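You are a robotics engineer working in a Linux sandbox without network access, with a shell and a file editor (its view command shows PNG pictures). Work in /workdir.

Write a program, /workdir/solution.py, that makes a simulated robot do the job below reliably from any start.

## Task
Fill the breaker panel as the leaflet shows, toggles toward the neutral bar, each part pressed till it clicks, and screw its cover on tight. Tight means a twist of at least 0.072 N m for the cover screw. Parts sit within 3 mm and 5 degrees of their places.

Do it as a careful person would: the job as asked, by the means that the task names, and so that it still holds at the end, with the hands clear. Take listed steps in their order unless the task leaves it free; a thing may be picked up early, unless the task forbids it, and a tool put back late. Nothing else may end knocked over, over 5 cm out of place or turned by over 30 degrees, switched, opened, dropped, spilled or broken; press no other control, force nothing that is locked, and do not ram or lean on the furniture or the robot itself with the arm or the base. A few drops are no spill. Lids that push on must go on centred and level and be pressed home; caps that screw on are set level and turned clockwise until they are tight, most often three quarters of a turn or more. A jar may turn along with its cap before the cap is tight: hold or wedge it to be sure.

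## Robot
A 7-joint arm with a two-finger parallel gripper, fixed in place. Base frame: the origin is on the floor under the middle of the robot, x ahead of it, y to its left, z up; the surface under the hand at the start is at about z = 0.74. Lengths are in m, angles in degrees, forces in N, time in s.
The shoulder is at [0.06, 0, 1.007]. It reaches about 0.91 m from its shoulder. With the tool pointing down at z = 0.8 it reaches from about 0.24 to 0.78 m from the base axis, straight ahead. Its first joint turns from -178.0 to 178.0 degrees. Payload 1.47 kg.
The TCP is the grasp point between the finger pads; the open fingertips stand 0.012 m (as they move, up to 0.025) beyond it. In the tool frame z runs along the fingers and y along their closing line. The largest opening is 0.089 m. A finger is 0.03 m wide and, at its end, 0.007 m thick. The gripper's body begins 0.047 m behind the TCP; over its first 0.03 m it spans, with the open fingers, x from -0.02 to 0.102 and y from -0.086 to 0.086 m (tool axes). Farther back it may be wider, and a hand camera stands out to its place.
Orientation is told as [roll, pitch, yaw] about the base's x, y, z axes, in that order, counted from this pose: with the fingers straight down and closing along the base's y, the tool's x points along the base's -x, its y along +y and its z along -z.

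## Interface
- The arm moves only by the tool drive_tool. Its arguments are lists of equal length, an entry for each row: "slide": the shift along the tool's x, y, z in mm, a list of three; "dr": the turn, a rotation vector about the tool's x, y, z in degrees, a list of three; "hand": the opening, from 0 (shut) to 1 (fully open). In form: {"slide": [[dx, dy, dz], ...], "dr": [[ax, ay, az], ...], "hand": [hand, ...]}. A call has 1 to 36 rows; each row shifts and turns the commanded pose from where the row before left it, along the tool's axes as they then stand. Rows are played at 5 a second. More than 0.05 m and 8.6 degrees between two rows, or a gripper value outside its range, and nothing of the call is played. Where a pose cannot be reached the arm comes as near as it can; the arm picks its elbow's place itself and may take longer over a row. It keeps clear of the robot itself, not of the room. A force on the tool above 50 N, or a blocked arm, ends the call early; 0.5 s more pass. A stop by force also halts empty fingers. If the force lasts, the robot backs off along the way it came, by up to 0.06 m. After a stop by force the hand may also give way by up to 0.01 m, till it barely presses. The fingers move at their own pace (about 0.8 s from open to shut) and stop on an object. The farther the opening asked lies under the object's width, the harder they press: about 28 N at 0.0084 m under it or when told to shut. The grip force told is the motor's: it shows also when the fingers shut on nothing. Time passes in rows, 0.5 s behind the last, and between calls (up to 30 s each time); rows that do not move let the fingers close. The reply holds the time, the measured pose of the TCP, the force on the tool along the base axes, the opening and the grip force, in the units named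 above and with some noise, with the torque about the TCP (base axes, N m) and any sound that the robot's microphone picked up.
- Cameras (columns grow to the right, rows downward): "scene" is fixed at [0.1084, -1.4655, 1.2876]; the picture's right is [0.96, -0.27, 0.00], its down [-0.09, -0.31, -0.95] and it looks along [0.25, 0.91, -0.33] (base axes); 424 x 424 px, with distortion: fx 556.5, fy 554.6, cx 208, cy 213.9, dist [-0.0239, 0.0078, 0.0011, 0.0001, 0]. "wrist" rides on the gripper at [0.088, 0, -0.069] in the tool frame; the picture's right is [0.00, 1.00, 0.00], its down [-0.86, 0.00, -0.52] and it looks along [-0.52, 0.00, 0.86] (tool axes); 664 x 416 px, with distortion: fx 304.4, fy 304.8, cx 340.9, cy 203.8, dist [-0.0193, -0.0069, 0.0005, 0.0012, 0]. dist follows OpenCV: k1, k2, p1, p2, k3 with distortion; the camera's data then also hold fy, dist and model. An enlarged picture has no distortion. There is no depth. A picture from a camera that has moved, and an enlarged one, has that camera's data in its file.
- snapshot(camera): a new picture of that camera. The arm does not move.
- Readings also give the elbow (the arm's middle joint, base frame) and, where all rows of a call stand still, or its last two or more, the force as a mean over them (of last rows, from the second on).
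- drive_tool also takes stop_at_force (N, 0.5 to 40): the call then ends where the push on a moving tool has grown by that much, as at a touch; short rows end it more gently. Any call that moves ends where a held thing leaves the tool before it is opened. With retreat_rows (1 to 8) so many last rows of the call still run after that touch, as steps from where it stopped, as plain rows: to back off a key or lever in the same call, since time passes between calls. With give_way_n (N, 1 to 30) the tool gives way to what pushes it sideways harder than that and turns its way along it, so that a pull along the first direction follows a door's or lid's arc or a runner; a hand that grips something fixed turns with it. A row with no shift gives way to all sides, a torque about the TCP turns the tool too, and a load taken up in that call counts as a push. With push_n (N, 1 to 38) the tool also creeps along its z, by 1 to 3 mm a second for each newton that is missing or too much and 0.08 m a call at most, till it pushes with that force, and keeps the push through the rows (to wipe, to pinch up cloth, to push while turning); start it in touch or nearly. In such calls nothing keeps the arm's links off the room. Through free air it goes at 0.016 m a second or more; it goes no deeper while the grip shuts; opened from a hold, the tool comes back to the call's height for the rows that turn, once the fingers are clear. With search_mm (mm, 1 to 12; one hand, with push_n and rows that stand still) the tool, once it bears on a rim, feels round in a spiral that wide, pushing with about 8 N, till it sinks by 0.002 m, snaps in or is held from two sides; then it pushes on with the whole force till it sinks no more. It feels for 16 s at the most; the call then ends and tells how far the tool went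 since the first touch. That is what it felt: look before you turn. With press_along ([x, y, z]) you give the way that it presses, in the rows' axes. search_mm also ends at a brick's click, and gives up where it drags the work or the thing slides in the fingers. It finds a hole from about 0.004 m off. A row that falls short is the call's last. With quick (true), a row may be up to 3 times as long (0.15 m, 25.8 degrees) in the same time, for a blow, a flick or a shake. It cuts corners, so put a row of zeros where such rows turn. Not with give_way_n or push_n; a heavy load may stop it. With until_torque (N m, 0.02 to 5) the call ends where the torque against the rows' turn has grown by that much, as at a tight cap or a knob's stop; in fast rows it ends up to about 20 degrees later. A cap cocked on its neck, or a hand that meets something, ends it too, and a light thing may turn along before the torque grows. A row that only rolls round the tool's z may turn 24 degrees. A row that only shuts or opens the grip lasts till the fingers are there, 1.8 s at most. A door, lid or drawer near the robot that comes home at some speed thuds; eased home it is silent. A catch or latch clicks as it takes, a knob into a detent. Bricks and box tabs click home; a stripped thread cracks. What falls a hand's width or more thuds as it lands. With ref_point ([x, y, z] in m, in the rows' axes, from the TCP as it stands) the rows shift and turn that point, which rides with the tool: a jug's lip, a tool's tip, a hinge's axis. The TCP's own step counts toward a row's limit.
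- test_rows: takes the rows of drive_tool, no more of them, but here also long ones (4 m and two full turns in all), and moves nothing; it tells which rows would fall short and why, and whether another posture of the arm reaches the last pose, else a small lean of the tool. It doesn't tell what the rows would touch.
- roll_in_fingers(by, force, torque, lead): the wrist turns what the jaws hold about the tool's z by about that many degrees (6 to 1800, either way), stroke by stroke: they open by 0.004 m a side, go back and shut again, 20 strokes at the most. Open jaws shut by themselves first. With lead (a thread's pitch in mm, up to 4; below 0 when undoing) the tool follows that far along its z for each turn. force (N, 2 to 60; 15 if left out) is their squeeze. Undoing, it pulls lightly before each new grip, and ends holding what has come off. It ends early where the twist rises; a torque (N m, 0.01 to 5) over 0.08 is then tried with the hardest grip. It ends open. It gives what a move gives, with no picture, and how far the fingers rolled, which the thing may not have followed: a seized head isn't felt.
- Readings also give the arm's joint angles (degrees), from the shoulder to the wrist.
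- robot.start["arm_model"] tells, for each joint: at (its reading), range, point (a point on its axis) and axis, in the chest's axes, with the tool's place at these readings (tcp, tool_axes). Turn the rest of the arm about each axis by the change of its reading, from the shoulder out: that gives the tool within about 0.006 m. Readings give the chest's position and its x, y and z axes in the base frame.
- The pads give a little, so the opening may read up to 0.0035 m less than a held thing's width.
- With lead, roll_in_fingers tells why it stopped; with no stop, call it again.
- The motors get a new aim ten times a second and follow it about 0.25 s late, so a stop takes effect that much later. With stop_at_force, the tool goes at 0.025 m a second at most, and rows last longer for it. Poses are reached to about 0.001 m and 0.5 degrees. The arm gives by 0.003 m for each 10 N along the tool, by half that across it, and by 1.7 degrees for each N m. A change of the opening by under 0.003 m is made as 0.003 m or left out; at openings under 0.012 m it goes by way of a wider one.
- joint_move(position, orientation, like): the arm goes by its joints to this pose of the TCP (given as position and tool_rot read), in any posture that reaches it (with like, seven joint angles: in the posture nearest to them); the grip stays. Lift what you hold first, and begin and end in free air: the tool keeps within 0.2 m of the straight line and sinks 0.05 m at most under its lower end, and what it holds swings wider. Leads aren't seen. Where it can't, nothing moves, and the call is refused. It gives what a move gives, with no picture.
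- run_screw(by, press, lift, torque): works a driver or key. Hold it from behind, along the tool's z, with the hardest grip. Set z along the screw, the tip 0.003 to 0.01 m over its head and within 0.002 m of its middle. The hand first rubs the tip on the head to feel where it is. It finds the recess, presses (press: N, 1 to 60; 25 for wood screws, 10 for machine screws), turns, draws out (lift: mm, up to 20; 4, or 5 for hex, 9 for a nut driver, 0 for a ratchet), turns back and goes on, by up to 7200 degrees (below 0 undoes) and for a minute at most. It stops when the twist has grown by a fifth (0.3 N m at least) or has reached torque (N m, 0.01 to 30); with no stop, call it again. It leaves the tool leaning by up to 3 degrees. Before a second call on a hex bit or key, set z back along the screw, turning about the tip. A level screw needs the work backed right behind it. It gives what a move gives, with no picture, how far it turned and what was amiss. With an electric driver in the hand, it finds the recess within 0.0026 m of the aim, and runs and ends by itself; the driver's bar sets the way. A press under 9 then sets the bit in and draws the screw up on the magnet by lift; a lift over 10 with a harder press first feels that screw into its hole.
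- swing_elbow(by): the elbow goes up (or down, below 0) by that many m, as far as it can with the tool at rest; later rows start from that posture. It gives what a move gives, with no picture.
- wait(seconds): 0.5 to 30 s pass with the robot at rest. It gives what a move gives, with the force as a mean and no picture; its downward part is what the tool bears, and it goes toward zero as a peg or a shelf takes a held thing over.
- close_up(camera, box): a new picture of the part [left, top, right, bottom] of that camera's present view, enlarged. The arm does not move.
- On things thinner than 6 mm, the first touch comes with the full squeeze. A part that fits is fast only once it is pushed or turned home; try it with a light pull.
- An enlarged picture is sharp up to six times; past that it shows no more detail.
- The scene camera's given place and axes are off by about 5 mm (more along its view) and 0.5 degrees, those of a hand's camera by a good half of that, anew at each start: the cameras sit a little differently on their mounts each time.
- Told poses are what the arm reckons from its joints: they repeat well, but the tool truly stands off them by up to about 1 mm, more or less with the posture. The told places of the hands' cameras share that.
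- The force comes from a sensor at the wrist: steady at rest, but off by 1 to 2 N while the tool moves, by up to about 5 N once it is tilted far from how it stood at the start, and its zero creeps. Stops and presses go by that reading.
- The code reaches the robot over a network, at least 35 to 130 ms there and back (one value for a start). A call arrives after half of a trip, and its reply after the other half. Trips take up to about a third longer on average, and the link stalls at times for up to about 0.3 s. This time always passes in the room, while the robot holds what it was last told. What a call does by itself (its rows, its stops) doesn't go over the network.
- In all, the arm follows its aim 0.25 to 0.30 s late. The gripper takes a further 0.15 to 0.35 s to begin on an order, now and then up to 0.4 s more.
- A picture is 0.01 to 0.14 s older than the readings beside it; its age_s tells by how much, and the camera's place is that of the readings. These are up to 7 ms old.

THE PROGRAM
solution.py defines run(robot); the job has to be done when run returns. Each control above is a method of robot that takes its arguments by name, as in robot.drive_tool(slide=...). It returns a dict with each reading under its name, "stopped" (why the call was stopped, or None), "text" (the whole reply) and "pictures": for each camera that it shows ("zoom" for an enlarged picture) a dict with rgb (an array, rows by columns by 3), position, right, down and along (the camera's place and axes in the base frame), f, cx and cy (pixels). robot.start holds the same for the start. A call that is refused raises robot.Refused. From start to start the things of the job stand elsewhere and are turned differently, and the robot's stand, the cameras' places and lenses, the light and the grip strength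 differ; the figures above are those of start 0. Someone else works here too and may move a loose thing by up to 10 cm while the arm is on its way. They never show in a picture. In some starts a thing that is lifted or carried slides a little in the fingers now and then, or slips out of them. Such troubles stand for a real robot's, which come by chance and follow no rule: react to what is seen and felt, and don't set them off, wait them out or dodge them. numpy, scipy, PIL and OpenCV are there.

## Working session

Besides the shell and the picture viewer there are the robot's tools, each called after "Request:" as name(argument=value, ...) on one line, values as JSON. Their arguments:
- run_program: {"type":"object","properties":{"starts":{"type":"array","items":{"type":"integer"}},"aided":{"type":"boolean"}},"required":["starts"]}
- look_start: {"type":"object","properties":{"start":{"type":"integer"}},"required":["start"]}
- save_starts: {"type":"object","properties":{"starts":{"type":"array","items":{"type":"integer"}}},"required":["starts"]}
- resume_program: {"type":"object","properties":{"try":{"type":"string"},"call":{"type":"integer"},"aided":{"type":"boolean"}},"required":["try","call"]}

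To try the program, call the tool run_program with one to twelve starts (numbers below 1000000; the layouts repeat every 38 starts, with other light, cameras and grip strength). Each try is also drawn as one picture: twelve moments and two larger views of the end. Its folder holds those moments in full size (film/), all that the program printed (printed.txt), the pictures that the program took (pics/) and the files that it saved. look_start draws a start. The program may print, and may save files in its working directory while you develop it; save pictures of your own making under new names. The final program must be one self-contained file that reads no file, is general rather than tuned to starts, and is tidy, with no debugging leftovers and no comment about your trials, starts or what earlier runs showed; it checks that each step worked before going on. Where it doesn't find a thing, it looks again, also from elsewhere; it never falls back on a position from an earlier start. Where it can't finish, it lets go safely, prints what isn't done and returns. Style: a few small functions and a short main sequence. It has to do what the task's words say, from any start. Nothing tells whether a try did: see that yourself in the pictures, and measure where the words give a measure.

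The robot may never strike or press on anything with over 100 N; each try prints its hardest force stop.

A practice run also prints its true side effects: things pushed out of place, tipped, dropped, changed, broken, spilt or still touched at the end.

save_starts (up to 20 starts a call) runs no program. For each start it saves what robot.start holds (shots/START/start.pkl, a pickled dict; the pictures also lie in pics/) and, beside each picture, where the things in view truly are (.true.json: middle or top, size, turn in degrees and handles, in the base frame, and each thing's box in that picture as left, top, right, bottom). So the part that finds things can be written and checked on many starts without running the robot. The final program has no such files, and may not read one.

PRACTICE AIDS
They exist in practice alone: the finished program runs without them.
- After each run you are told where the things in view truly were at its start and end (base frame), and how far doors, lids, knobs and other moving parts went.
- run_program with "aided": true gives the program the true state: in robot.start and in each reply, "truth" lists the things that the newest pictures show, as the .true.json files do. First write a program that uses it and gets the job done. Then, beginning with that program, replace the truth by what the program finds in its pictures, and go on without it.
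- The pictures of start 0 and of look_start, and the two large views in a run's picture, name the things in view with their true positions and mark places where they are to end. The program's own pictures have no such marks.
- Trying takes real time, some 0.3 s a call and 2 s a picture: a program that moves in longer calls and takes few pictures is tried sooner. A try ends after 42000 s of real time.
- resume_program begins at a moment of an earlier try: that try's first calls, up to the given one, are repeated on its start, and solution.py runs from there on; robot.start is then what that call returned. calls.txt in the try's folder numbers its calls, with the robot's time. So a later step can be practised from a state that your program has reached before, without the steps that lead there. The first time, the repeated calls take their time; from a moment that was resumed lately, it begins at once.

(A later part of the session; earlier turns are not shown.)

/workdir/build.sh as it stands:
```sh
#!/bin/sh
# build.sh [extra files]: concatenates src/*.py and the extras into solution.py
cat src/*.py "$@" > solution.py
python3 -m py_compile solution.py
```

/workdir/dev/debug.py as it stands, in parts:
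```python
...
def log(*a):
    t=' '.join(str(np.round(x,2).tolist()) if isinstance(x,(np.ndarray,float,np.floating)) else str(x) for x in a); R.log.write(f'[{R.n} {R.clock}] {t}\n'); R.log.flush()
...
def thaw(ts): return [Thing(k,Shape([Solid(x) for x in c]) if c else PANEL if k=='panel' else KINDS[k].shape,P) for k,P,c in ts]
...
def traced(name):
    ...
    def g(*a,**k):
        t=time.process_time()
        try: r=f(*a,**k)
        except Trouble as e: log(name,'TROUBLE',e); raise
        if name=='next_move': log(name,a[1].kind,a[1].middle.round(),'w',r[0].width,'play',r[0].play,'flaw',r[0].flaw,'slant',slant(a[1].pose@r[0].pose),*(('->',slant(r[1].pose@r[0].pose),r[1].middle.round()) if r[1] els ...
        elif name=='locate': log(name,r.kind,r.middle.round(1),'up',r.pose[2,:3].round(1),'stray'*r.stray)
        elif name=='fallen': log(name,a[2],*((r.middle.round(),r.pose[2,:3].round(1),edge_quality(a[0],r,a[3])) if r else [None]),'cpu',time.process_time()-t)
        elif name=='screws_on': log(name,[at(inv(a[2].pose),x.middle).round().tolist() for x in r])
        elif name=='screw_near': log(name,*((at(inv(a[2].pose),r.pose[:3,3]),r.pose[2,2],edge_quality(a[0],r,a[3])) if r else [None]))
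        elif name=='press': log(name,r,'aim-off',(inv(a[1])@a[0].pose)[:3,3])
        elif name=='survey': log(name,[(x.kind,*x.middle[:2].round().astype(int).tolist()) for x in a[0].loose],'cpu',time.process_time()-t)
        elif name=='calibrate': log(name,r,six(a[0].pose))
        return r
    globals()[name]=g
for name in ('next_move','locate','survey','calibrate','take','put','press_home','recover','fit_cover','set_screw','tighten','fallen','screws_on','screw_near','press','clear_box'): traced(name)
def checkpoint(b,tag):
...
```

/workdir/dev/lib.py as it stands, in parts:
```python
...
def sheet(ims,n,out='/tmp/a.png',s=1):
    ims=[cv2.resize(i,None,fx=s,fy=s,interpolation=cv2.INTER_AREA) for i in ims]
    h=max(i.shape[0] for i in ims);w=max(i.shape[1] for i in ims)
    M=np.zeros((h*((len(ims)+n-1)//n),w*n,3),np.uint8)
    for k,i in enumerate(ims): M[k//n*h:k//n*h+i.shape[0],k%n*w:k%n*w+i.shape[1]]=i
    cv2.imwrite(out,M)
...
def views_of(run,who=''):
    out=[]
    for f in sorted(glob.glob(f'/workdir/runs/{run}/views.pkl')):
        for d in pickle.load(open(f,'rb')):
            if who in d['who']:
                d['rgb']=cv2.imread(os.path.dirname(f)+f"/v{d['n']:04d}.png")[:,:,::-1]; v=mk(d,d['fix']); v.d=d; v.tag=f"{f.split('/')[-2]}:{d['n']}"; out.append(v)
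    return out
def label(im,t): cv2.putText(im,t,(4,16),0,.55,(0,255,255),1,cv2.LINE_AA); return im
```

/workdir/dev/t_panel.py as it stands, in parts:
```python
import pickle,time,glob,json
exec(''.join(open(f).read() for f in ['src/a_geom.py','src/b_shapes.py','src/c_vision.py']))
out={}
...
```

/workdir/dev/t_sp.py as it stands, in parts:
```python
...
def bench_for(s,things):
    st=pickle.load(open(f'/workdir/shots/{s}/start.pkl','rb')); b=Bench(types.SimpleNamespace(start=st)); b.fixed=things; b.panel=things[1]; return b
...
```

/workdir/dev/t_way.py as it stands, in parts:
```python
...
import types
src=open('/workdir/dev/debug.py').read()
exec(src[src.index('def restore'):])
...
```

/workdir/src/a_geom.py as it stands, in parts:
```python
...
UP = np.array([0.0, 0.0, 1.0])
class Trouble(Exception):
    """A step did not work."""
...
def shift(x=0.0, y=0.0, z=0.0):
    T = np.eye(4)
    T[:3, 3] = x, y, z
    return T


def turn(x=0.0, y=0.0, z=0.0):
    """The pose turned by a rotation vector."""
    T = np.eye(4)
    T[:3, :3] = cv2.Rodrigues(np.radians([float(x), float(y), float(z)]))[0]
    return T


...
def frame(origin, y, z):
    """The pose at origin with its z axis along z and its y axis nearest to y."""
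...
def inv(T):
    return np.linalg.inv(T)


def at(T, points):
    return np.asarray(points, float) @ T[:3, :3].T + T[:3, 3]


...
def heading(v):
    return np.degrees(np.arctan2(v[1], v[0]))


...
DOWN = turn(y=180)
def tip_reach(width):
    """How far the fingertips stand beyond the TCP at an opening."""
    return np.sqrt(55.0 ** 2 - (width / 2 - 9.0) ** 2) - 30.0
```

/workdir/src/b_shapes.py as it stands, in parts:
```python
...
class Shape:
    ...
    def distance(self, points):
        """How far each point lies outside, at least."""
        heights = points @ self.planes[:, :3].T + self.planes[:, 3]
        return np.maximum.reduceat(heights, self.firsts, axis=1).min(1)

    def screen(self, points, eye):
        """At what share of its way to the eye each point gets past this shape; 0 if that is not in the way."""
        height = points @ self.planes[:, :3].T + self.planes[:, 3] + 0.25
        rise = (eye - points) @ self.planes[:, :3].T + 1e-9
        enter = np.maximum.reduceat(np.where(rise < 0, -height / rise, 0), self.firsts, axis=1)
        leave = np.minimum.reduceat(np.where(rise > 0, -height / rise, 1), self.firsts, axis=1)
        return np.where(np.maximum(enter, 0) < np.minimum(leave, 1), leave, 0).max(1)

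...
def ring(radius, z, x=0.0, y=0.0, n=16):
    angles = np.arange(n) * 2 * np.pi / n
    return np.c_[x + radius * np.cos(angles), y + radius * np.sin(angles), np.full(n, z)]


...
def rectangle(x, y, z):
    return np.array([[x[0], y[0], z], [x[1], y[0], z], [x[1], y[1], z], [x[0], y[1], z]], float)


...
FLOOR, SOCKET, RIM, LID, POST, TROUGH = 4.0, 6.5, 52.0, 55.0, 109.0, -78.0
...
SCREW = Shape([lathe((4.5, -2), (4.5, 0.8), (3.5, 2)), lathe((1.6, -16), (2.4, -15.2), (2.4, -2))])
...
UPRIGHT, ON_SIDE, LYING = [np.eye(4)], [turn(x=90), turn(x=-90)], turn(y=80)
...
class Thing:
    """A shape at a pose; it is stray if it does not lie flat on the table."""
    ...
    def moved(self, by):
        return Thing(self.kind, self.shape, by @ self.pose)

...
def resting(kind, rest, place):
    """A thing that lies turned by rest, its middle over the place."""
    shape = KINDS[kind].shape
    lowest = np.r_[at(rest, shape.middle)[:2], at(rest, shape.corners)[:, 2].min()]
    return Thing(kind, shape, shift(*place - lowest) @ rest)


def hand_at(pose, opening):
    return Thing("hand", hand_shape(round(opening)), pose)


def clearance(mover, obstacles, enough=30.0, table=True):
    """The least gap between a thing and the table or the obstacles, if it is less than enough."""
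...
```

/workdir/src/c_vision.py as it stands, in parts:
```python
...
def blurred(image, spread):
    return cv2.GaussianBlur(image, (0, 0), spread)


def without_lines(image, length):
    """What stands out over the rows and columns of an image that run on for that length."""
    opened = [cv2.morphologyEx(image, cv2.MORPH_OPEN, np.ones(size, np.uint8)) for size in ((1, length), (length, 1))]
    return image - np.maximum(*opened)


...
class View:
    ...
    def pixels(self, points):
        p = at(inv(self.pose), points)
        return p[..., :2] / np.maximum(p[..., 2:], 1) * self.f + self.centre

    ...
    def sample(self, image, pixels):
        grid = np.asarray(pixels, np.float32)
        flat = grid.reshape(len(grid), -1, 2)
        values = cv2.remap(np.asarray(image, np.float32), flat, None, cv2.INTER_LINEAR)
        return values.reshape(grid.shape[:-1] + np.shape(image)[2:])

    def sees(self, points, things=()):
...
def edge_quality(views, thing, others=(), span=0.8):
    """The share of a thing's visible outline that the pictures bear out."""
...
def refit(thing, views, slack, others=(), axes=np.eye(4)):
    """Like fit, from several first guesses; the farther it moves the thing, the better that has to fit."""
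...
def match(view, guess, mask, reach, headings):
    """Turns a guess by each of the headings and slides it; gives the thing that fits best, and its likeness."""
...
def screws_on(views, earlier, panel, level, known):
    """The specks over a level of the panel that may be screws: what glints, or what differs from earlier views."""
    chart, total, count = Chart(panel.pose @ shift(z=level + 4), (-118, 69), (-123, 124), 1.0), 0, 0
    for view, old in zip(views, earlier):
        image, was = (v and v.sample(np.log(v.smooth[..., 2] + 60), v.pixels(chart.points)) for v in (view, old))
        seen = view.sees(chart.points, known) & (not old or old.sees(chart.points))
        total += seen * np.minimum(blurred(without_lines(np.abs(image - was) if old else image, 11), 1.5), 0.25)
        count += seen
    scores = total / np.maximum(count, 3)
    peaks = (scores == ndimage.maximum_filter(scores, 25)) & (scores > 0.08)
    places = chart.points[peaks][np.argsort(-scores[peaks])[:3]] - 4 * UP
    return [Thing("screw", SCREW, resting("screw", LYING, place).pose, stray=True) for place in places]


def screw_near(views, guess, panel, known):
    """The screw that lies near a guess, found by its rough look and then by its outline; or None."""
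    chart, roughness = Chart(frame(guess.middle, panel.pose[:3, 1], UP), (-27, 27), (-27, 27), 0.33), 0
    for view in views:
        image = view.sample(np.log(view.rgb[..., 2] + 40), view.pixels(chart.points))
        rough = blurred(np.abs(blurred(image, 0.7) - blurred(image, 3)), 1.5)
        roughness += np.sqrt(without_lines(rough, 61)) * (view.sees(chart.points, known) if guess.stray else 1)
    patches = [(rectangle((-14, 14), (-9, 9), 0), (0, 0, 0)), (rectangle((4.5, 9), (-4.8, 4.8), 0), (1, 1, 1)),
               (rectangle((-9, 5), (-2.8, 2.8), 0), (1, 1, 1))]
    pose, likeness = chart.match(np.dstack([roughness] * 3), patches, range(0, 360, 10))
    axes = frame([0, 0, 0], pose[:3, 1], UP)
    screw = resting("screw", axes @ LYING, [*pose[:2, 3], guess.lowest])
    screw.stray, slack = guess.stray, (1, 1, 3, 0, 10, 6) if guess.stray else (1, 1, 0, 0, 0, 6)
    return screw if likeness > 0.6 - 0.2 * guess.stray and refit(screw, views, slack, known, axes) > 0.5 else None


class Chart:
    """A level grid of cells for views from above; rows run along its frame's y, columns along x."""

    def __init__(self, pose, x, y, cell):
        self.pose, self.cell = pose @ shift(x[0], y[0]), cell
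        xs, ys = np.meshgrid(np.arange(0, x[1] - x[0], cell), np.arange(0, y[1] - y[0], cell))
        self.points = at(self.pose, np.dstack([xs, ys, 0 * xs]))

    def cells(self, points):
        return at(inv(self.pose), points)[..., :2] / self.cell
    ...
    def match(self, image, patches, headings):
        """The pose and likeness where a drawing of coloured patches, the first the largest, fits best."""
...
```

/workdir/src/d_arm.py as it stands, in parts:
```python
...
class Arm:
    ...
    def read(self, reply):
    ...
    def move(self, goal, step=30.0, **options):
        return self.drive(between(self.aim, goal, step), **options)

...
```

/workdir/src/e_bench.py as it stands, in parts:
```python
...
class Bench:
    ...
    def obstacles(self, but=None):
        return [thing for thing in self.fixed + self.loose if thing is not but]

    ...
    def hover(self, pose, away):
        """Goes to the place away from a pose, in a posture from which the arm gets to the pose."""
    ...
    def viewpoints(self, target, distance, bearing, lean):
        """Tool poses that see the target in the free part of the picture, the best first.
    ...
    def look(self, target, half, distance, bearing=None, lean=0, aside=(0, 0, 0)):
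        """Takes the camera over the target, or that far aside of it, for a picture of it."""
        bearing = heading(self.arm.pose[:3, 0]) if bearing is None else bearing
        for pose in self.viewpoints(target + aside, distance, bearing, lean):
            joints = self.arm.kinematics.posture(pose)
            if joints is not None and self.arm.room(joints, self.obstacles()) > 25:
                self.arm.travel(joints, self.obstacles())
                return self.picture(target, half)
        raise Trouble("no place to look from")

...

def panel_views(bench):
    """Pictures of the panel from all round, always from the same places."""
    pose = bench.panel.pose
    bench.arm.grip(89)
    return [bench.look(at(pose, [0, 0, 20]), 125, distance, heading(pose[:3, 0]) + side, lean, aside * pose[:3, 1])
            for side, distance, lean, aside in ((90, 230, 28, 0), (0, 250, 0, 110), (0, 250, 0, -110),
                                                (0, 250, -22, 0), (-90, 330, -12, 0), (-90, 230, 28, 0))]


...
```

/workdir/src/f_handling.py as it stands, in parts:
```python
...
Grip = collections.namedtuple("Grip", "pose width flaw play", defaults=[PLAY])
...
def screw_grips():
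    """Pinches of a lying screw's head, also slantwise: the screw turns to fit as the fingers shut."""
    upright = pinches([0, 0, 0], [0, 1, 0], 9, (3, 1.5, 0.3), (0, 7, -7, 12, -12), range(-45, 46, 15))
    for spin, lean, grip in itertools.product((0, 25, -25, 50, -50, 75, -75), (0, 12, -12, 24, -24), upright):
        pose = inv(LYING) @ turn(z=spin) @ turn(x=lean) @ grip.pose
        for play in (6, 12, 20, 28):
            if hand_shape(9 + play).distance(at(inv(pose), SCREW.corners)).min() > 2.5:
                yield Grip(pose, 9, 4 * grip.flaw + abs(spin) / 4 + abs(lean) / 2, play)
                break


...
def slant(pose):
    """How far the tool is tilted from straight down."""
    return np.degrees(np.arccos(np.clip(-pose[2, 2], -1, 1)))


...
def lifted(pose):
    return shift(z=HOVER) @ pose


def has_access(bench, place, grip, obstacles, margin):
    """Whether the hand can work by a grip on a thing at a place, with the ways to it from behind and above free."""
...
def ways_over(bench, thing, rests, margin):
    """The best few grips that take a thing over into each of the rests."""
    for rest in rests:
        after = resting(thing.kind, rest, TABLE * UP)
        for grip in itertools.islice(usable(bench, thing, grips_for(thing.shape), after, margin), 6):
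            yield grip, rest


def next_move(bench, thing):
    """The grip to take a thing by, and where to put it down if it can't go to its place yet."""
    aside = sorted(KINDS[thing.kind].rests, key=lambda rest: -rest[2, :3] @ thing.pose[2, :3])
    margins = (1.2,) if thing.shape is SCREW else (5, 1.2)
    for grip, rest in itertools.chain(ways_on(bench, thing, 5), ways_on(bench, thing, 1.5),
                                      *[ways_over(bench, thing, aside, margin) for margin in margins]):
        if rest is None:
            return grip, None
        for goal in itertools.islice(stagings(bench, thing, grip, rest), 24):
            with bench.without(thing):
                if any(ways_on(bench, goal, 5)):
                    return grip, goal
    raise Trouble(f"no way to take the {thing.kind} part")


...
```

Request:
run_program(starts=[42,46,50,52,48,54])

```text
start 42: the program ran to its end; ended at 251 s after 138 calls; force stops 0; side effects: none; picture: runs/037_start42/film.png
truly, at the start (base frame, m): panel cover middle [0.448, 0.37, 0.75], turned 30.0 degrees; fifteen amp breaker middle [0.413, -0.287, 0.752], turned -85.0 degrees; twenty amp breaker middle [0.29, -0.027, 0.752], turned -16.0 degrees; thirty amp breaker middle [0.294, -0.152, 0.752], turned -11.0 degrees; blank filler middle [0.508, -0.543, 0.752], turned 108.0 degrees; twenty amp breaker middle [0.296, -0.435, 0.752], turned -75.0 degrees; fifteen amp breaker middle [0.63, -0.523, 0.752], turned -77.0 degrees; twenty amp breaker middle [0.61, -0.168, 0.752], turned 14.0 degrees; neutral bar middle [0.586, 0.107, 0.746], turned 112.0 degrees; cover screw middle [0.27, -0.262, 0.743], turned 159.0 degrees; cover screw middle [0.528, -0.189, 0.747], turned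 -66.0 degrees; cross screwdriver middle [0.615, -0.336, 0.755], turned -86.0 degrees
truly, at the end (base frame, m): panel cover middle [0.448, 0.37, 0.75], turned 30.0 degrees; fifteen amp breaker middle [0.413, -0.287, 0.752], turned -85.0 degrees; twenty amp breaker middle [0.29, -0.027, 0.752], turned -16.0 degrees; thirty amp breaker middle [0.294, -0.152, 0.752], turned -11.0 degrees; blank filler middle [0.508, -0.543, 0.752], turned 108.0 degrees; twenty amp breaker middle [0.296, -0.435, 0.752], turned -75.0 degrees; fifteen amp breaker middle [0.63, -0.523, 0.752], turned -77.0 degrees; twenty amp breaker middle [0.61, -0.168, 0.752], turned 14.0 degrees; neutral bar middle [0.586, 0.107, 0.746], turned 112.0 degrees; cover screw middle [0.27, -0.262, 0.743], turned 159.0 degrees; cover screw middle [0.528, -0.189, 0.747], turned -66.0 degrees; cross screwdriver middle [0.615, -0.336, 0.755], turned -86.0 degrees; breaker panel leaflet middle [0.78, -0.008, 0.873], turned -94.0 degrees
Trouble: no way to take the screw part.
Trouble: no way to take the screw part.
Trouble: no way to take the screw part.

start 46: the program ran to its end; ended at 224 s after 116 calls; force stops 0; side effects: none; picture: runs/037_start46/film.png
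truly, at the start (base frame, m): panel cover middle [0.659, 0.361, 0.75], turned -82.0 degrees; fifteen amp breaker middle [0.675, -0.058, 0.752], turned -27.0 degrees; twenty amp breaker middle [0.322, -0.317, 0.752], turned 14.0 degrees; thirty amp breaker middle [0.381, -0.473, 0.752], turned 62.0 degrees; blank filler middle [0.379, -0.16, 0.752], turned -158.0 degrees; twenty amp breaker middle [0.483, -0.324, 0.752], turned -13.0 degrees; fifteen amp breaker middle [0.332, -0.064, 0.752], turned 2.0 degrees; twenty amp breaker middle [0.356, 0.048, 0.776], turned -153.0 degrees; neutral bar middle [0.592, 0.169, 0.746], turned 154.0 degrees; cover screw middle [0.462, -0.186, 0.743], turned -84.0 degrees; cover screw middle [0.493, -0.034, 0.748], turned -26.0 degrees; breaker panel leaflet middle [0.835, -0.052, 0.873], turned -91.0 degrees; cross screwdriver middle [0.672, -0.338, 0.755], turned -88.0 degrees
truly, at the end (base frame, m): panel cover middle [0.659, 0.361, 0.75], turned -82.0 degrees; fifteen amp breaker middle [0.675, -0.058, 0.752], turned -27.0 degrees; twenty amp breaker middle [0.322, -0.317, 0.752], turned 14.0 degrees; thirty amp breaker middle [0.381, -0.473, 0.752], turned 62.0 degrees; blank filler middle [0.379, -0.16, 0.752], turned -158.0 degrees; twenty amp breaker middle [0.483, -0.324, 0.752], turned -13.0 degrees; fifteen amp breaker middle [0.332, -0.064, 0.752], turned 2.0 degrees; twenty amp breaker middle [0.356, 0.048, 0.776], turned -153.0 degrees; neutral bar middle [0.592, 0.169, 0.746], turned 154.0 degrees; cover screw middle [0.462, -0.186, 0.743], turned -84.0 degrees; cover screw middle [0.493, -0.034, 0.748], turned -26.0 degrees; breaker panel leaflet middle [0.835, -0.052, 0.873], turned -91.0 degrees; cross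 screwdriver middle [0.672, -0.338, 0.755], turned -88.0 degrees
Trouble: no place to look from.
Trouble: no place to look from.
Trouble: no place to look from.

start 50: the program ran to its end; ended at 223 s after 125 calls; force stops 0; side effects: none; picture: runs/037_start50/film.png
truly, at the start (base frame, m): panel cover middle [0.229, 0.689, 0.75], turned -30.0 degrees; fifteen amp breaker middle [0.354, 0.339, 0.752], turned 23.0 degrees; twenty amp breaker middle [0.643, 0.299, 0.752], turned -91.0 degrees; thirty amp breaker middle [0.831, 0.098, 0.752], turned 158.0 degrees; blank filler middle [0.52, 0.207, 0.752], turned -35.0 degrees; twenty amp breaker middle [0.717, -0.006, 0.752], turned -1.0 degrees; fifteen amp breaker middle [0.601, 0.112, 0.752], turned 109.0 degrees; twenty amp breaker middle [0.417, 0.248, 0.752], turned 29.0 degrees; neutral bar middle [0.489, 0.638, 0.746], turned -175.0 degrees; cover screw middle [0.67, 0.184, 0.743], turned 145.0 degrees
truly, at the end (base frame, m): panel cover middle [0.229, 0.689, 0.75], turned -30.0 degrees; fifteen amp breaker middle [0.354, 0.339, 0.752], turned 23.0 degrees; twenty amp breaker middle [0.643, 0.299, 0.752], turned -91.0 degrees; thirty amp breaker middle [0.831, 0.098, 0.752], turned 158.0 degrees; blank filler middle [0.52, 0.207, 0.752], turned -35.0 degrees; twenty amp breaker middle [0.717, -0.006, 0.752], turned -1.0 degrees; fifteen amp breaker middle [0.601, 0.112, 0.752], turned 109.0 degrees; twenty amp breaker middle [0.417, 0.248, 0.752], turned 29.0 degrees; neutral bar middle [0.489, 0.638, 0.746], turned -175.0 degrees; cover screw middle [0.472, 0.36, 0.747], turned -101.0 degrees; cover screw middle [0.67, 0.184, 0.743], turned 145.0 degrees; cross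 screwdriver middle [0.737, 0.408, 0.755], turned -34.0 degrees; breaker panel leaflet middle [0.674, 0.691, 0.873], turned -43.0 degrees
Trouble: no way to take the screw part.
Trouble: no way to take the screw part.
Trouble: no way to take the screw part.

start 52: the program ran to its end; ended at 241 s after 135 calls; force stops 0; side effects: none; picture: runs/037_start52/film.png
truly, at the start (base frame, m): panel cover middle [0.419, 0.232, 0.75], turned 174.0 degrees; fifteen amp breaker middle [0.287, -0.204, 0.752], turned 124.0 degrees; twenty amp breaker middle [0.29, -0.08, 0.752], turned 30.0 degrees; thirty amp breaker middle [0.397, -0.448, 0.776], turned -176.0 degrees; blank filler middle [0.423, -0.36, 0.752], turned 91.0 degrees; twenty amp breaker middle [0.277, -0.465, 0.752], turned -122.0 degrees; fifteen amp breaker middle [0.299, -0.267, 0.752], turned -97.0 degrees; twenty amp breaker middle [0.424, -0.664, 0.752], turned 111.0 degrees; neutral bar middle [0.589, 0.07, 0.746], turned 93.0 degrees; cover screw middle [0.497, -0.183, 0.749], turned 108.0 degrees; cover screw middle [0.324, -0.346, 0.743], turned -59.0 degrees
truly, at the end (base frame, m): panel cover middle [0.419, 0.232, 0.75], turned 174.0 degrees; fifteen amp breaker middle [0.287, -0.204, 0.752], turned 124.0 degrees; twenty amp breaker middle [0.29, -0.08, 0.752], turned 30.0 degrees; thirty amp breaker middle [0.397, -0.448, 0.776], turned -176.0 degrees; blank filler middle [0.423, -0.36, 0.752], turned 91.0 degrees; twenty amp breaker middle [0.277, -0.465, 0.752], turned -122.0 degrees; fifteen amp breaker middle [0.299, -0.267, 0.752], turned -97.0 degrees; twenty amp breaker middle [0.424, -0.664, 0.752], turned 111.0 degrees; neutral bar middle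 [0.589, 0.07, 0.746], turned 93.0 degrees; cover screw middle [0.497, -0.183, 0.749], turned 108.0 degrees; cover screw middle [0.324, -0.346, 0.743], turned -59.0 degrees; breaker panel leaflet middle [0.721, -0.123, 0.873], turned -90.0 degrees; cross screwdriver middle [0.574, -0.42, 0.755], turned -83.0 degrees
Trouble: no way to take the screw part.
Trouble: no way to take the screw part.
Trouble: no way to take the screw part.

start 48: the program ran to its end; ended at 420 s after 200 calls; force stops 0; side effects: none; picture: runs/037_start48/film.png
truly, at the start (base frame, m): panel cover middle [0.517, 0.369, 0.75], turned -96.0 degrees; fifteen amp breaker middle [0.289, 0.042, 0.752], turned 108.0 degrees; twenty amp breaker middle [0.455, -0.187, 0.752], turned 57.0 degrees; thirty amp breaker middle [0.385, -0.448, 0.752], turned 100.0 degrees; blank filler middle [0.374, -0.296, 0.752], turned -58.0 degrees; twenty amp breaker middle [0.265, -0.262, 0.752], turned -70.0 degrees; fifteen amp breaker middle [0.478, -0.291, 0.752], turned -13.0 degrees; twenty amp breaker middle [0.271, -0.102, 0.752], turned 157.0 degrees; neutral bar middle [0.616, 0.162, 0.746], turned 55.0 degrees; cover screw middle [0.59, -0.361, 0.743], turned 151.0 degrees; cover screw middle [0.346, -0.383, 0.743], turned 73.0 degrees; cross screwdriver middle [0.617, -0.219, 0.755], turned -88.0 degrees; breaker panel leaflet middle [0.781, -0.032, 0.873], turned -95.0 degrees
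truly, at the end (base frame, m): panel cover middle [0.517, 0.369, 0.75], turned -96.0 degrees; fifteen amp breaker middle [0.289, 0.042, 0.752], turned 108.0 degrees; twenty amp breaker middle [0.455, -0.187, 0.752], turned 57.0 degrees; thirty amp breaker middle [0.385, -0.448, 0.752], turned 100.0 degrees; blank filler middle [0.374, -0.296, 0.752], turned -58.0 degrees; twenty amp breaker middle [0.265, -0.262, 0.752], turned -70.0 degrees; fifteen amp breaker middle [0.478, -0.291, 0.752], turned -13.0 degrees; twenty amp breaker middle [0.271, -0.102, 0.752], turned 157.0 degrees; neutral bar middle [0.616, 0.162, 0.746], turned 55.0 degrees; cover screw middle [0.516, 0.067, 0.755], turned 84.0 degrees; cover screw middle [0.346, -0.383, 0.743], turned 73.0 degrees; breaker panel leaflet middle [0.781, -0.032, 0.873], turned -95.0 degrees; cross screwdriver middle [0.617, -0.219, 0.755], turned -88.0 degrees
Trouble: no way to take the screw part.
Trouble: no way to take the screw part.
Trouble: no way to take the screw part.

start 54: the program ran to its end; ended at 626 s after 321 calls; force stops 0; side effects: none; picture: runs/037_start54/film.png
truly, at the start (base frame, m): panel cover middle [0.128, 0.582, 0.75], turned -114.0 degrees; fifteen amp breaker middle [0.567, 0.041, 0.752], turned -56.0 degrees; twenty amp breaker middle [0.72, -0.006, 0.752], turned 15.0 degrees; thirty amp breaker middle [0.613, 0.179, 0.752], turned -68.0 degrees; blank filler middle [0.576, 0.397, 0.752], turned -134.0 degrees; twenty amp breaker middle [0.622, -0.096, 0.752], turned -34.0 degrees; fifteen amp breaker middle [0.366, 0.172, 0.752], turned -135.0 degrees; twenty amp breaker middle [0.452, 0.083, 0.752], turned -70.0 degrees; neutral bar middle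 [0.274, 0.715, 0.746], turned 137.0 degrees; cover screw middle [0.526, 0.141, 0.743], turned -99.0 degrees; cover screw middle [0.655, 0.049, 0.743], turned -157.0 degrees
truly, at the end (base frame, m): 
Trouble: no way to take the screw part.
Trouble: no way to take the screw part.
Trouble: no way to take the screw part.
Trouble: no way to take the screw part.
```

```bash
cd /workdir; for s in 42 46 50 52 48 54; do echo == $s; grep -E "screws_on|screw_near|next_move|DROP|TROUBLE|fallen" runs/037_start$s/log.txt | cut -c1-130 | head -$([ $s = 54 ] && echo 22 || echo 7); done; cat > dev/x.py <<'E'
exec(open('/workdir/dev/lib.py').read())
ims=[]
for s in (42,50,52,48,54):
    V=views_of(f'037_start{s}','look_round<inspect')[-3:]
    ims+=[label(v.rgb.astype(np.uint8)[40:-40,130:-130,::-1].copy(),v.tag) for v in V]
sheet(ims,6,s=.75)
E
python3 dev/x.py
```

```text
== 42
[46 83.9] screws_on [[35.0, -108.0, 10.0], [36.0, -108.0, 10.0], [36.0, -107.0, 10.0]]
[53 95.9] screw_near [35.97, -107.78, 6.82] 0.2 0.7799999713897705
[53 95.9] next_move TROUBLE no way to take the screw part
[53 95.9] clear_box TROUBLE no way to take the screw part
[81 160.9] screws_on [[36.0, -108.0, 10.0], [36.0, -107.0, 10.0], [37.0, -107.0, 10.0]]
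[88 172.2] screw_near [35.7, -107.96, 6.66] 0.23 0.7799999713897705
[88 172.2] next_move TROUBLE no way to take the screw part
== 46
[42 88.8] screws_on [[-48.0, -4.0, 10.0]]
[44 93.8] clear_box TROUBLE no place to look from
[72 152.0] screws_on [[-48.0, -4.0, 10.0]]
[74 157.2] clear_box TROUBLE no place to look from
[107 214.7] screws_on [[-48.0, -4.0, 10.0]]
[109 219.5] clear_box TROUBLE no place to look from
== 50
[42 74.1] screws_on [[-100.0, -44.0, 10.0], [-99.0, -44.0, 10.0], [-98.0, -44.0, 10.0]]
[50 86.8] screw_near [-97.52, -42.12, 9.27] 0.2 0.9399999976158142
[50 86.8] next_move TROUBLE no way to take the screw part
[50 86.8] clear_box TROUBLE no way to take the screw part
[78 142.1] screws_on [[-100.0, -44.0, 10.0], [-99.0, -44.0, 10.0], [-98.0, -44.0, 10.0]]
[86 155.2] screw_near [-97.41, -42.19, 8.52] 0.17 0.949999988079071
[86 155.2] next_move TROUBLE no way to take the screw part
== 52
[46 89.3] screws_on [[14.0, -53.0, 10.0], [15.0, -53.0, 10.0], [17.0, -53.0, 10.0]]
[52 99.2] screw_near [18.59, -49.99, 10.07] 0.19 0.8899999856948853
[52 99.2] next_move TROUBLE no way to take the screw part
[52 99.2] clear_box TROUBLE no way to take the screw part
[84 161.0] screws_on [[15.0, -53.0, 10.0], [18.0, -53.0, 10.0], [19.0, -53.0, 10.0]]
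[90 170.5] screw_near [18.76, -49.87, 11.55] 0.22 0.8500000238418579
[90 170.5] next_move TROUBLE no way to take the screw part
== 48
[42 76.2] fallen red None cpu 31.46
[62 133.1] screws_on []
[66 140.3] screw_near [106.52, -386.98, 5.0] 0.17 0.9300000071525574
[66 140.3] next_move screw [591.0, -360.0, 742.0] w 9 play 6 flaw 6.0 slant 0.0 -> 0.0 [610.0, -420.0, 744.0] cpu 1.71
[82 171.6] screw_near [119.54, -435.6, 6.66] 0.17 0.8600000143051147
[82 171.6] next_move screw [611.0, -418.0, 744.0] w 9 play 12.0 flaw 0.0 slant 0.0 cpu 0.01
[93 200.3] DROP [19.07, 49.19, 75.0]
== 54
[42 80.1] screws_on []
[46 86.4] screw_near [-106.95, -244.62, 5.0] 0.17 0.8600000143051147
[46 86.4] next_move screw [526.0, 140.0, 744.0] w 9 play 12.0 flaw 0.0 slant 0.0 cpu 0.02
[57 111.3] DROP [-30.78, 56.0, 75.0]
[70 131.8] screws_on [[-38.0, 55.0, 10.0]]
[76 144.4] screw_near None
[80 153.4] screw_near [-85.54, -405.65, 5.0] 0.17 0.9300000071525574
[80 153.4] next_move screw [656.0, 49.0, 744.0] w 9 play 6 flaw 0.0 slant 0.0 -> 0.0 [490.0, 180.0, 744.0] cpu 1.97
[96 186.0] screw_near [-115.63, -184.53, 5.09] 0.17 0.9300000071525574
[96 186.0] next_move screw [491.0, 180.0, 744.0] w 9 play 12.0 flaw 0.0 slant 0.0 cpu 0.01
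[107 210.8] DROP [-15.22, -6.61, 75.0]
[120 231.9] screws_on [[3.0, -32.0, 10.0], [4.0, -32.0, 10.0], [5.0, -32.0, 10.0]]
[126 242.3] screw_near [-6.25, -23.93, 11.79] 0.24 0.9599999785423279
[126 242.3] next_move screw [455.0, 372.0, 750.0] w 9 play 20 flaw 47.3 slant 13.39 -> 15.0 [490.0, 180.0, 744.0] cpu 0.6
[151 291.0] screws_on [[-38.0, 55.0, 10.0]]
[157 303.6] screw_near [-15.82, 66.99, 5.33] 0.05 0.5400000214576721
[157 303.6] next_move TROUBLE no way to take the screw part
[157 303.6] clear_box TROUBLE no way to take the screw part
[185 358.8] screws_on [[-38.0, 55.0, 10.0]]
[191 371.7] screw_near [-34.81, 57.26, 14.67] 0.12 0.5899999737739563
[191 371.7] next_move screw [364.0, 405.0, 754.0] w 9 play 6 flaw 10.8 slant 2.83 -> 0.0 [230.0, 440.0, 744.0] cpu 0.18
[216 424.0] screws_on []
```

View /tmp/a.png

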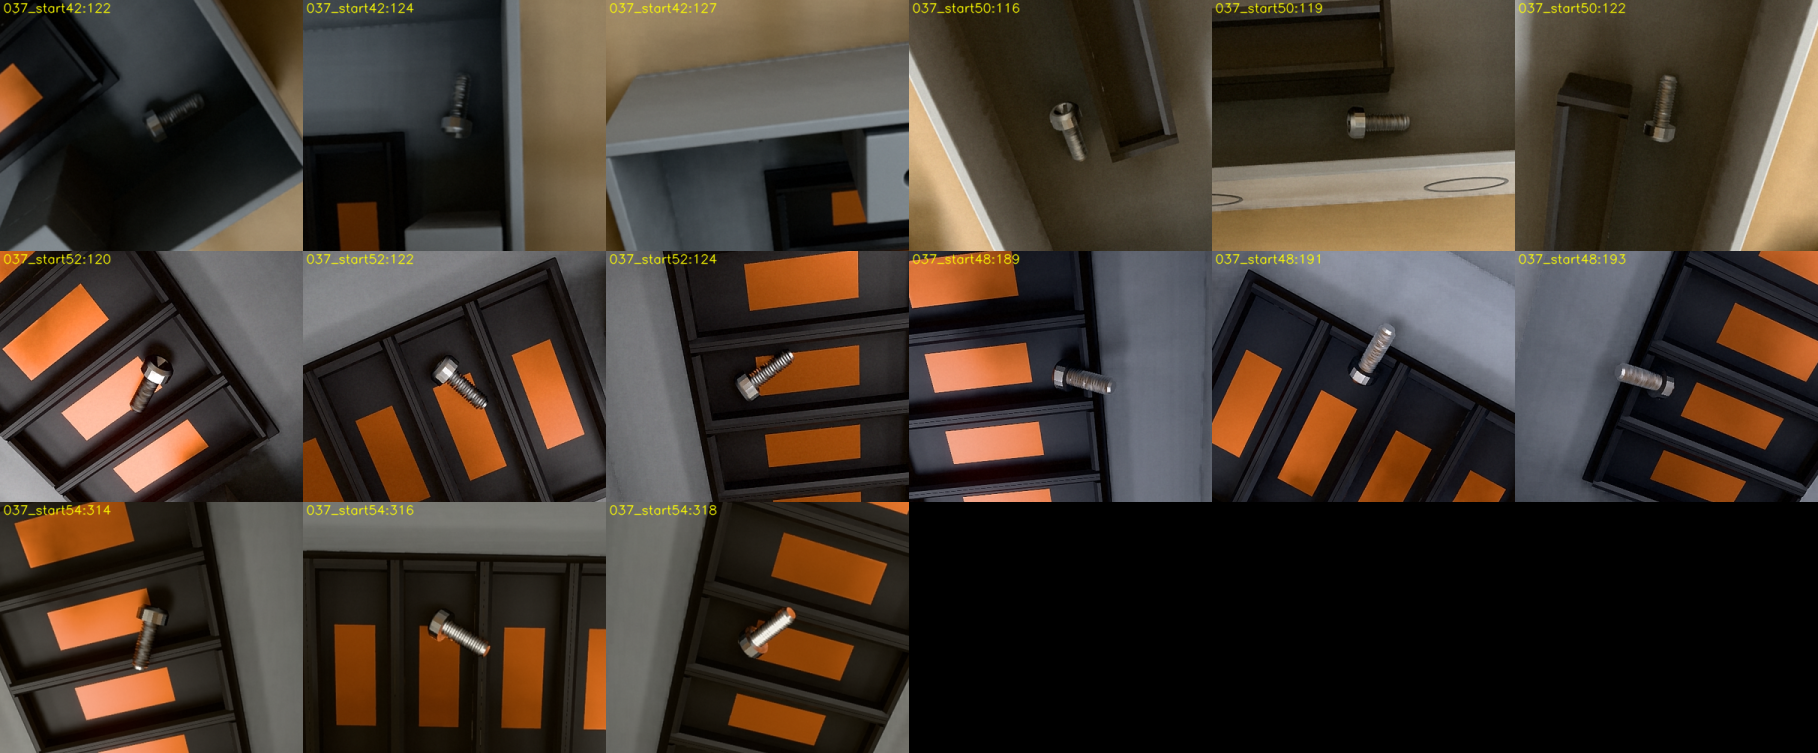

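```bash
cd /workdir; cat > dev/sub.py <<'E'
def sub(f,*pairs):
    s=open(f).read()
    for a,b in pairs:
        assert s.count(a)==1,(f,a,s.count(a))
        s=s.replace(a,b)
    open(f,'w').write(s)
E
python3 - <<'E'
exec(open('dev/sub.py').read())
sub('src/c_vision.py',
('''    scores = total / np.maximum(count, 3)
''','''    scores = blurred(total / np.maximum(count, 3), 1.5)
'''))
s=open('src/c_vision.py').read(); a=s.index('def screw_near('); b=s.index('class Chart:')
s=s[:a]+'''def screw_near(views, guess, panel, known):
    """The screw that lies near a guess, found by its rough look and then by its outline; or None."""
    patches = [(rectangle((-14, 14), (-9, 9), 0), (0, 0, 0)), (rectangle((4.5, 9), (-4.8, 4.8), 0), (1, 1, 1)),
               (rectangle((-9, 5), (-2.8, 2.8), 0), (1, 1, 1))]
    best, most = None, 0.5
    for rise in (0, 5, 10, 15) if guess.stray else (0,):
        chart, roughness = Chart(frame(guess.middle + rise * UP, panel.pose[:3, 1], UP), (-27, 27), (-27, 27), 0.33), 0
        for view in views:
            image = view.sample(np.log(view.rgb[..., 2] + 40), view.pixels(chart.points))
            rough = blurred(np.abs(blurred(image, 0.7) - blurred(image, 3)), 1.5)
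            roughness += np.sqrt(without_lines(rough, 61)) * (view.sees(chart.points, known) if guess.stray else 1)
        pose, likeness = chart.match(np.dstack([roughness] * 3), patches, range(0, 360, 10))
        if likeness > 0.6 - 0.2 * guess.stray:
            axes = frame([0, 0, 0], pose[:3, 1], UP)
            screw = resting("screw", axes @ LYING, [*pose[:2, 3], guess.lowest + rise])
            quality = refit(screw, views, (1, 1, 2, 0, 18, 6) if guess.stray else (1, 1, 0, 0, 0, 6), known, axes)
            if quality > most:
                sunk = max(0.0, -clearance(screw, known))
                best, most = Thing("screw", SCREW, shift(z=sunk) @ screw.pose, guess.stray), quality
        if most > 0.85:
            break
    return best


'''+s[b:]
open('src/c_vision.py','w').write(s)
sub('src/e_bench.py',
('''        for pose in self.viewpoints(target + aside, distance, bearing, lean):
''','''        for pose in (pose for more in (1, 1.2, 1.5) for pose in self.viewpoints(target + aside, more * distance, bearing, lean)):
'''))
sub('src/f_handling.py',
('(3, 1.5, 0.3), (0, 7, -7, 12, -12)','(3, 1.5, 0, -1.2, -2.2), (0, 7, -7, 12, -12)'),
('''    raise Trouble(f"no way to take the {thing.kind} part")
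''','''    drag(bench, thing)
    raise Trouble(f"the {thing.kind} part could not be gripped where it lay")
'''),
('''def next_move(bench, thing):''','''def ways_out(thing, obstacles):
    """Level shifts of a thing, those first that are not blocked and end where there is most room round it."""
    probes = np.vstack([ring(thing.shape.radius + more, 10) for more in (3, 12, 22, 32)]) + thing.middle

    def merit(way):
        block = min(clearance(thing.moved(shift(*way * share + 2 * UP)), obstacles, 0) for share in np.arange(1, 9) / 8)
        free = np.min([other.shape.distance(at(inv(other.pose), probes + way)) for other in obstacles], 0) > 1
        return free.sum() + 8 * block - np.linalg.norm(way) / 10

    return sorted(np.vstack([ring(length, 0) for length in (18, 30, 50, 80)]), key=merit, reverse=True)[:12]


def drags(bench, thing):
    """Ways to draw a thing into the open with a fingertip on its top: the finger's grip and the shift."""
    others, centre = bench.obstacles(thing), np.zeros(3) if thing.shape is SCREW else thing.shape.middle
    rise = 200 * thing.shape.screen(centre[None], centre + 200 * thing.pose[2, :3])[0]
    top = shift(*at(thing.pose, centre) + rise * UP)
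    grips = [Grip(turn(z=spin) @ DOWN @ turn(x=lean) @ shift(side, finger * (width / 2 + 3.5), -tip_reach(width)), width, 0, 0)
             for lean in (0, 10, -10, 20, -20) for side in (0, 8, -8)
             for width, finger in ((0, 0), (50, 1), (50, -1), (80, 1), (80, -1))
             for spin in heading(bench.panel.pose[:3, 0]) + np.arange(0, 360, 15)]
    grips = [grip for grip in grips if clearance(hand_at(top @ grip.pose, grip.width), others, 1) >= 1]
    for way, grip in itertools.product(ways_out(thing, others), grips):
        if all(has_access(bench, shift(*way * share) @ top, grip, others, 1) for share in (1, 0.7, 0.4, 0.2, 0)):
            yield top @ grip.pose, grip.width, way


def drag(bench, thing):
    arm = bench.arm
    for pose, width, way in itertools.islice(drags(bench, thing), 1):
        arm.grip(width)
        bench.hover(pose, lifted)
        if arm.move(shift(z=6) @ pose, 5, stop_at_force=4) or arm.move(shift(z=-4) @ pose, 1, stop_at_force=3):
            arm.move(shift(z=-1.2) @ arm.aim)
            arm.move(shift(*way) @ arm.aim, 3, stop_at_force=15)
        arm.move(lifted(arm.aim), 10)


def next_move(bench, thing):'''))
sub('dev/debug.py',("'press','clear_box')","'press','clear_box','drag')"),
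("        elif name=='press':","        elif name=='drag': log('dragged cpu',time.process_time()-t)\n        elif name=='press':"))
E
./build.sh; cat > dev/x.py <<'E'
__name__='x'; exec(open('/workdir/dev/t_sp.py').read())
ims=[]
for s,k in [tuple(map(int,a.split(':'))) for a in sys.argv[1:]]:
    V=views_of(f'037_start{s}','look_round<inspect'); vs=V[3*k:3*k+3]; known=thaw(vs[0].d['things']); b=bench_for(s-38,known[:3]); b.table=thaw(vs[0].d['table'])[0]
    P=[v for v in views_of(f'037_start{s}','panel_views') if v.d['n']<vs[0].d['n']][-6:]
    sp=screws_on(P,[None]*6,b.panel,SOCKET,[b.panel]); t0=time.time(); t=screw_near(vs,sp[0],b.panel,b.fixed)
    print(s,len(sp),at(inv(b.panel.pose),t.pose[:3,3]).round(1),round(t.pose[2,2],2),round(edge_quality(vs,t,b.fixed),2),round(time.time()-t0)); b.loose=known[3:]+[t]; t0=time.time()
    g=next(ways_over(b,t,[LYING],1.2),None)
    if g: g=g[0]; print('  grip',g.play,round(g.flaw),round(slant(t.pose@g.pose)),at(inv(g.pose),[0,0,0]).round(1),round(time.time()-t0))
    else:
        print('  none',round(time.time()-t0)); d=next(drags(b,t),None); print('  drag',d and (d[1],(inv(b.panel.pose)@d[0])[:3,1].round(2),(d[2]@b.panel.pose[:3,:3]).round()),round(time.time()-t0))
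E
export OMP_NUM_THREADS=1; python3 dev/x.py 42:0 50:0 52:0 > /tmp/o1 2>&1 & python3 dev/x.py 48:0 54:0 54:1 54:4 > /tmp/o2 2>&1; wait; cat /tmp/o1 /tmp/o2
```

```text
42 1 [  36.1 -107.3    9.2] 0.19 0.7 5
  none 5
  drag (50, array([0., 1., 0.]), array([-0., 30.,  0.])) 8
50 1 [-97.5 -42.1   9.3] 0.2 0.94 1
  none 2
  drag (50, array([-0.97,  0.26,  0.  ]), array([  0., -30.,   0.])) 5
52 1 [ 18.6 -50.   11.8] 0.2 0.89 1
  grip 6 21 2 [ 0.  0. 27.] 0
48 1 [23.2 47.7 17.8] -0.04 0.63 5
  grip 6 12 12 [-0.   0.  24.8] 2
54 1 [-41.5  59.4  19.7] -0.2 0.58 4
  grip 20 6 21 [ 0.  -0.  21.8] 0
54 2 [ -6.3 -23.9  12.5] 0.25 0.93 1
  grip 6 21 4 [-0.  0. 27.] 0
54 1 [15.5 -0.4 11.1] -0.28 0.93 2
  grip 6 35 4 [ 7.  0. 27.] 0
```

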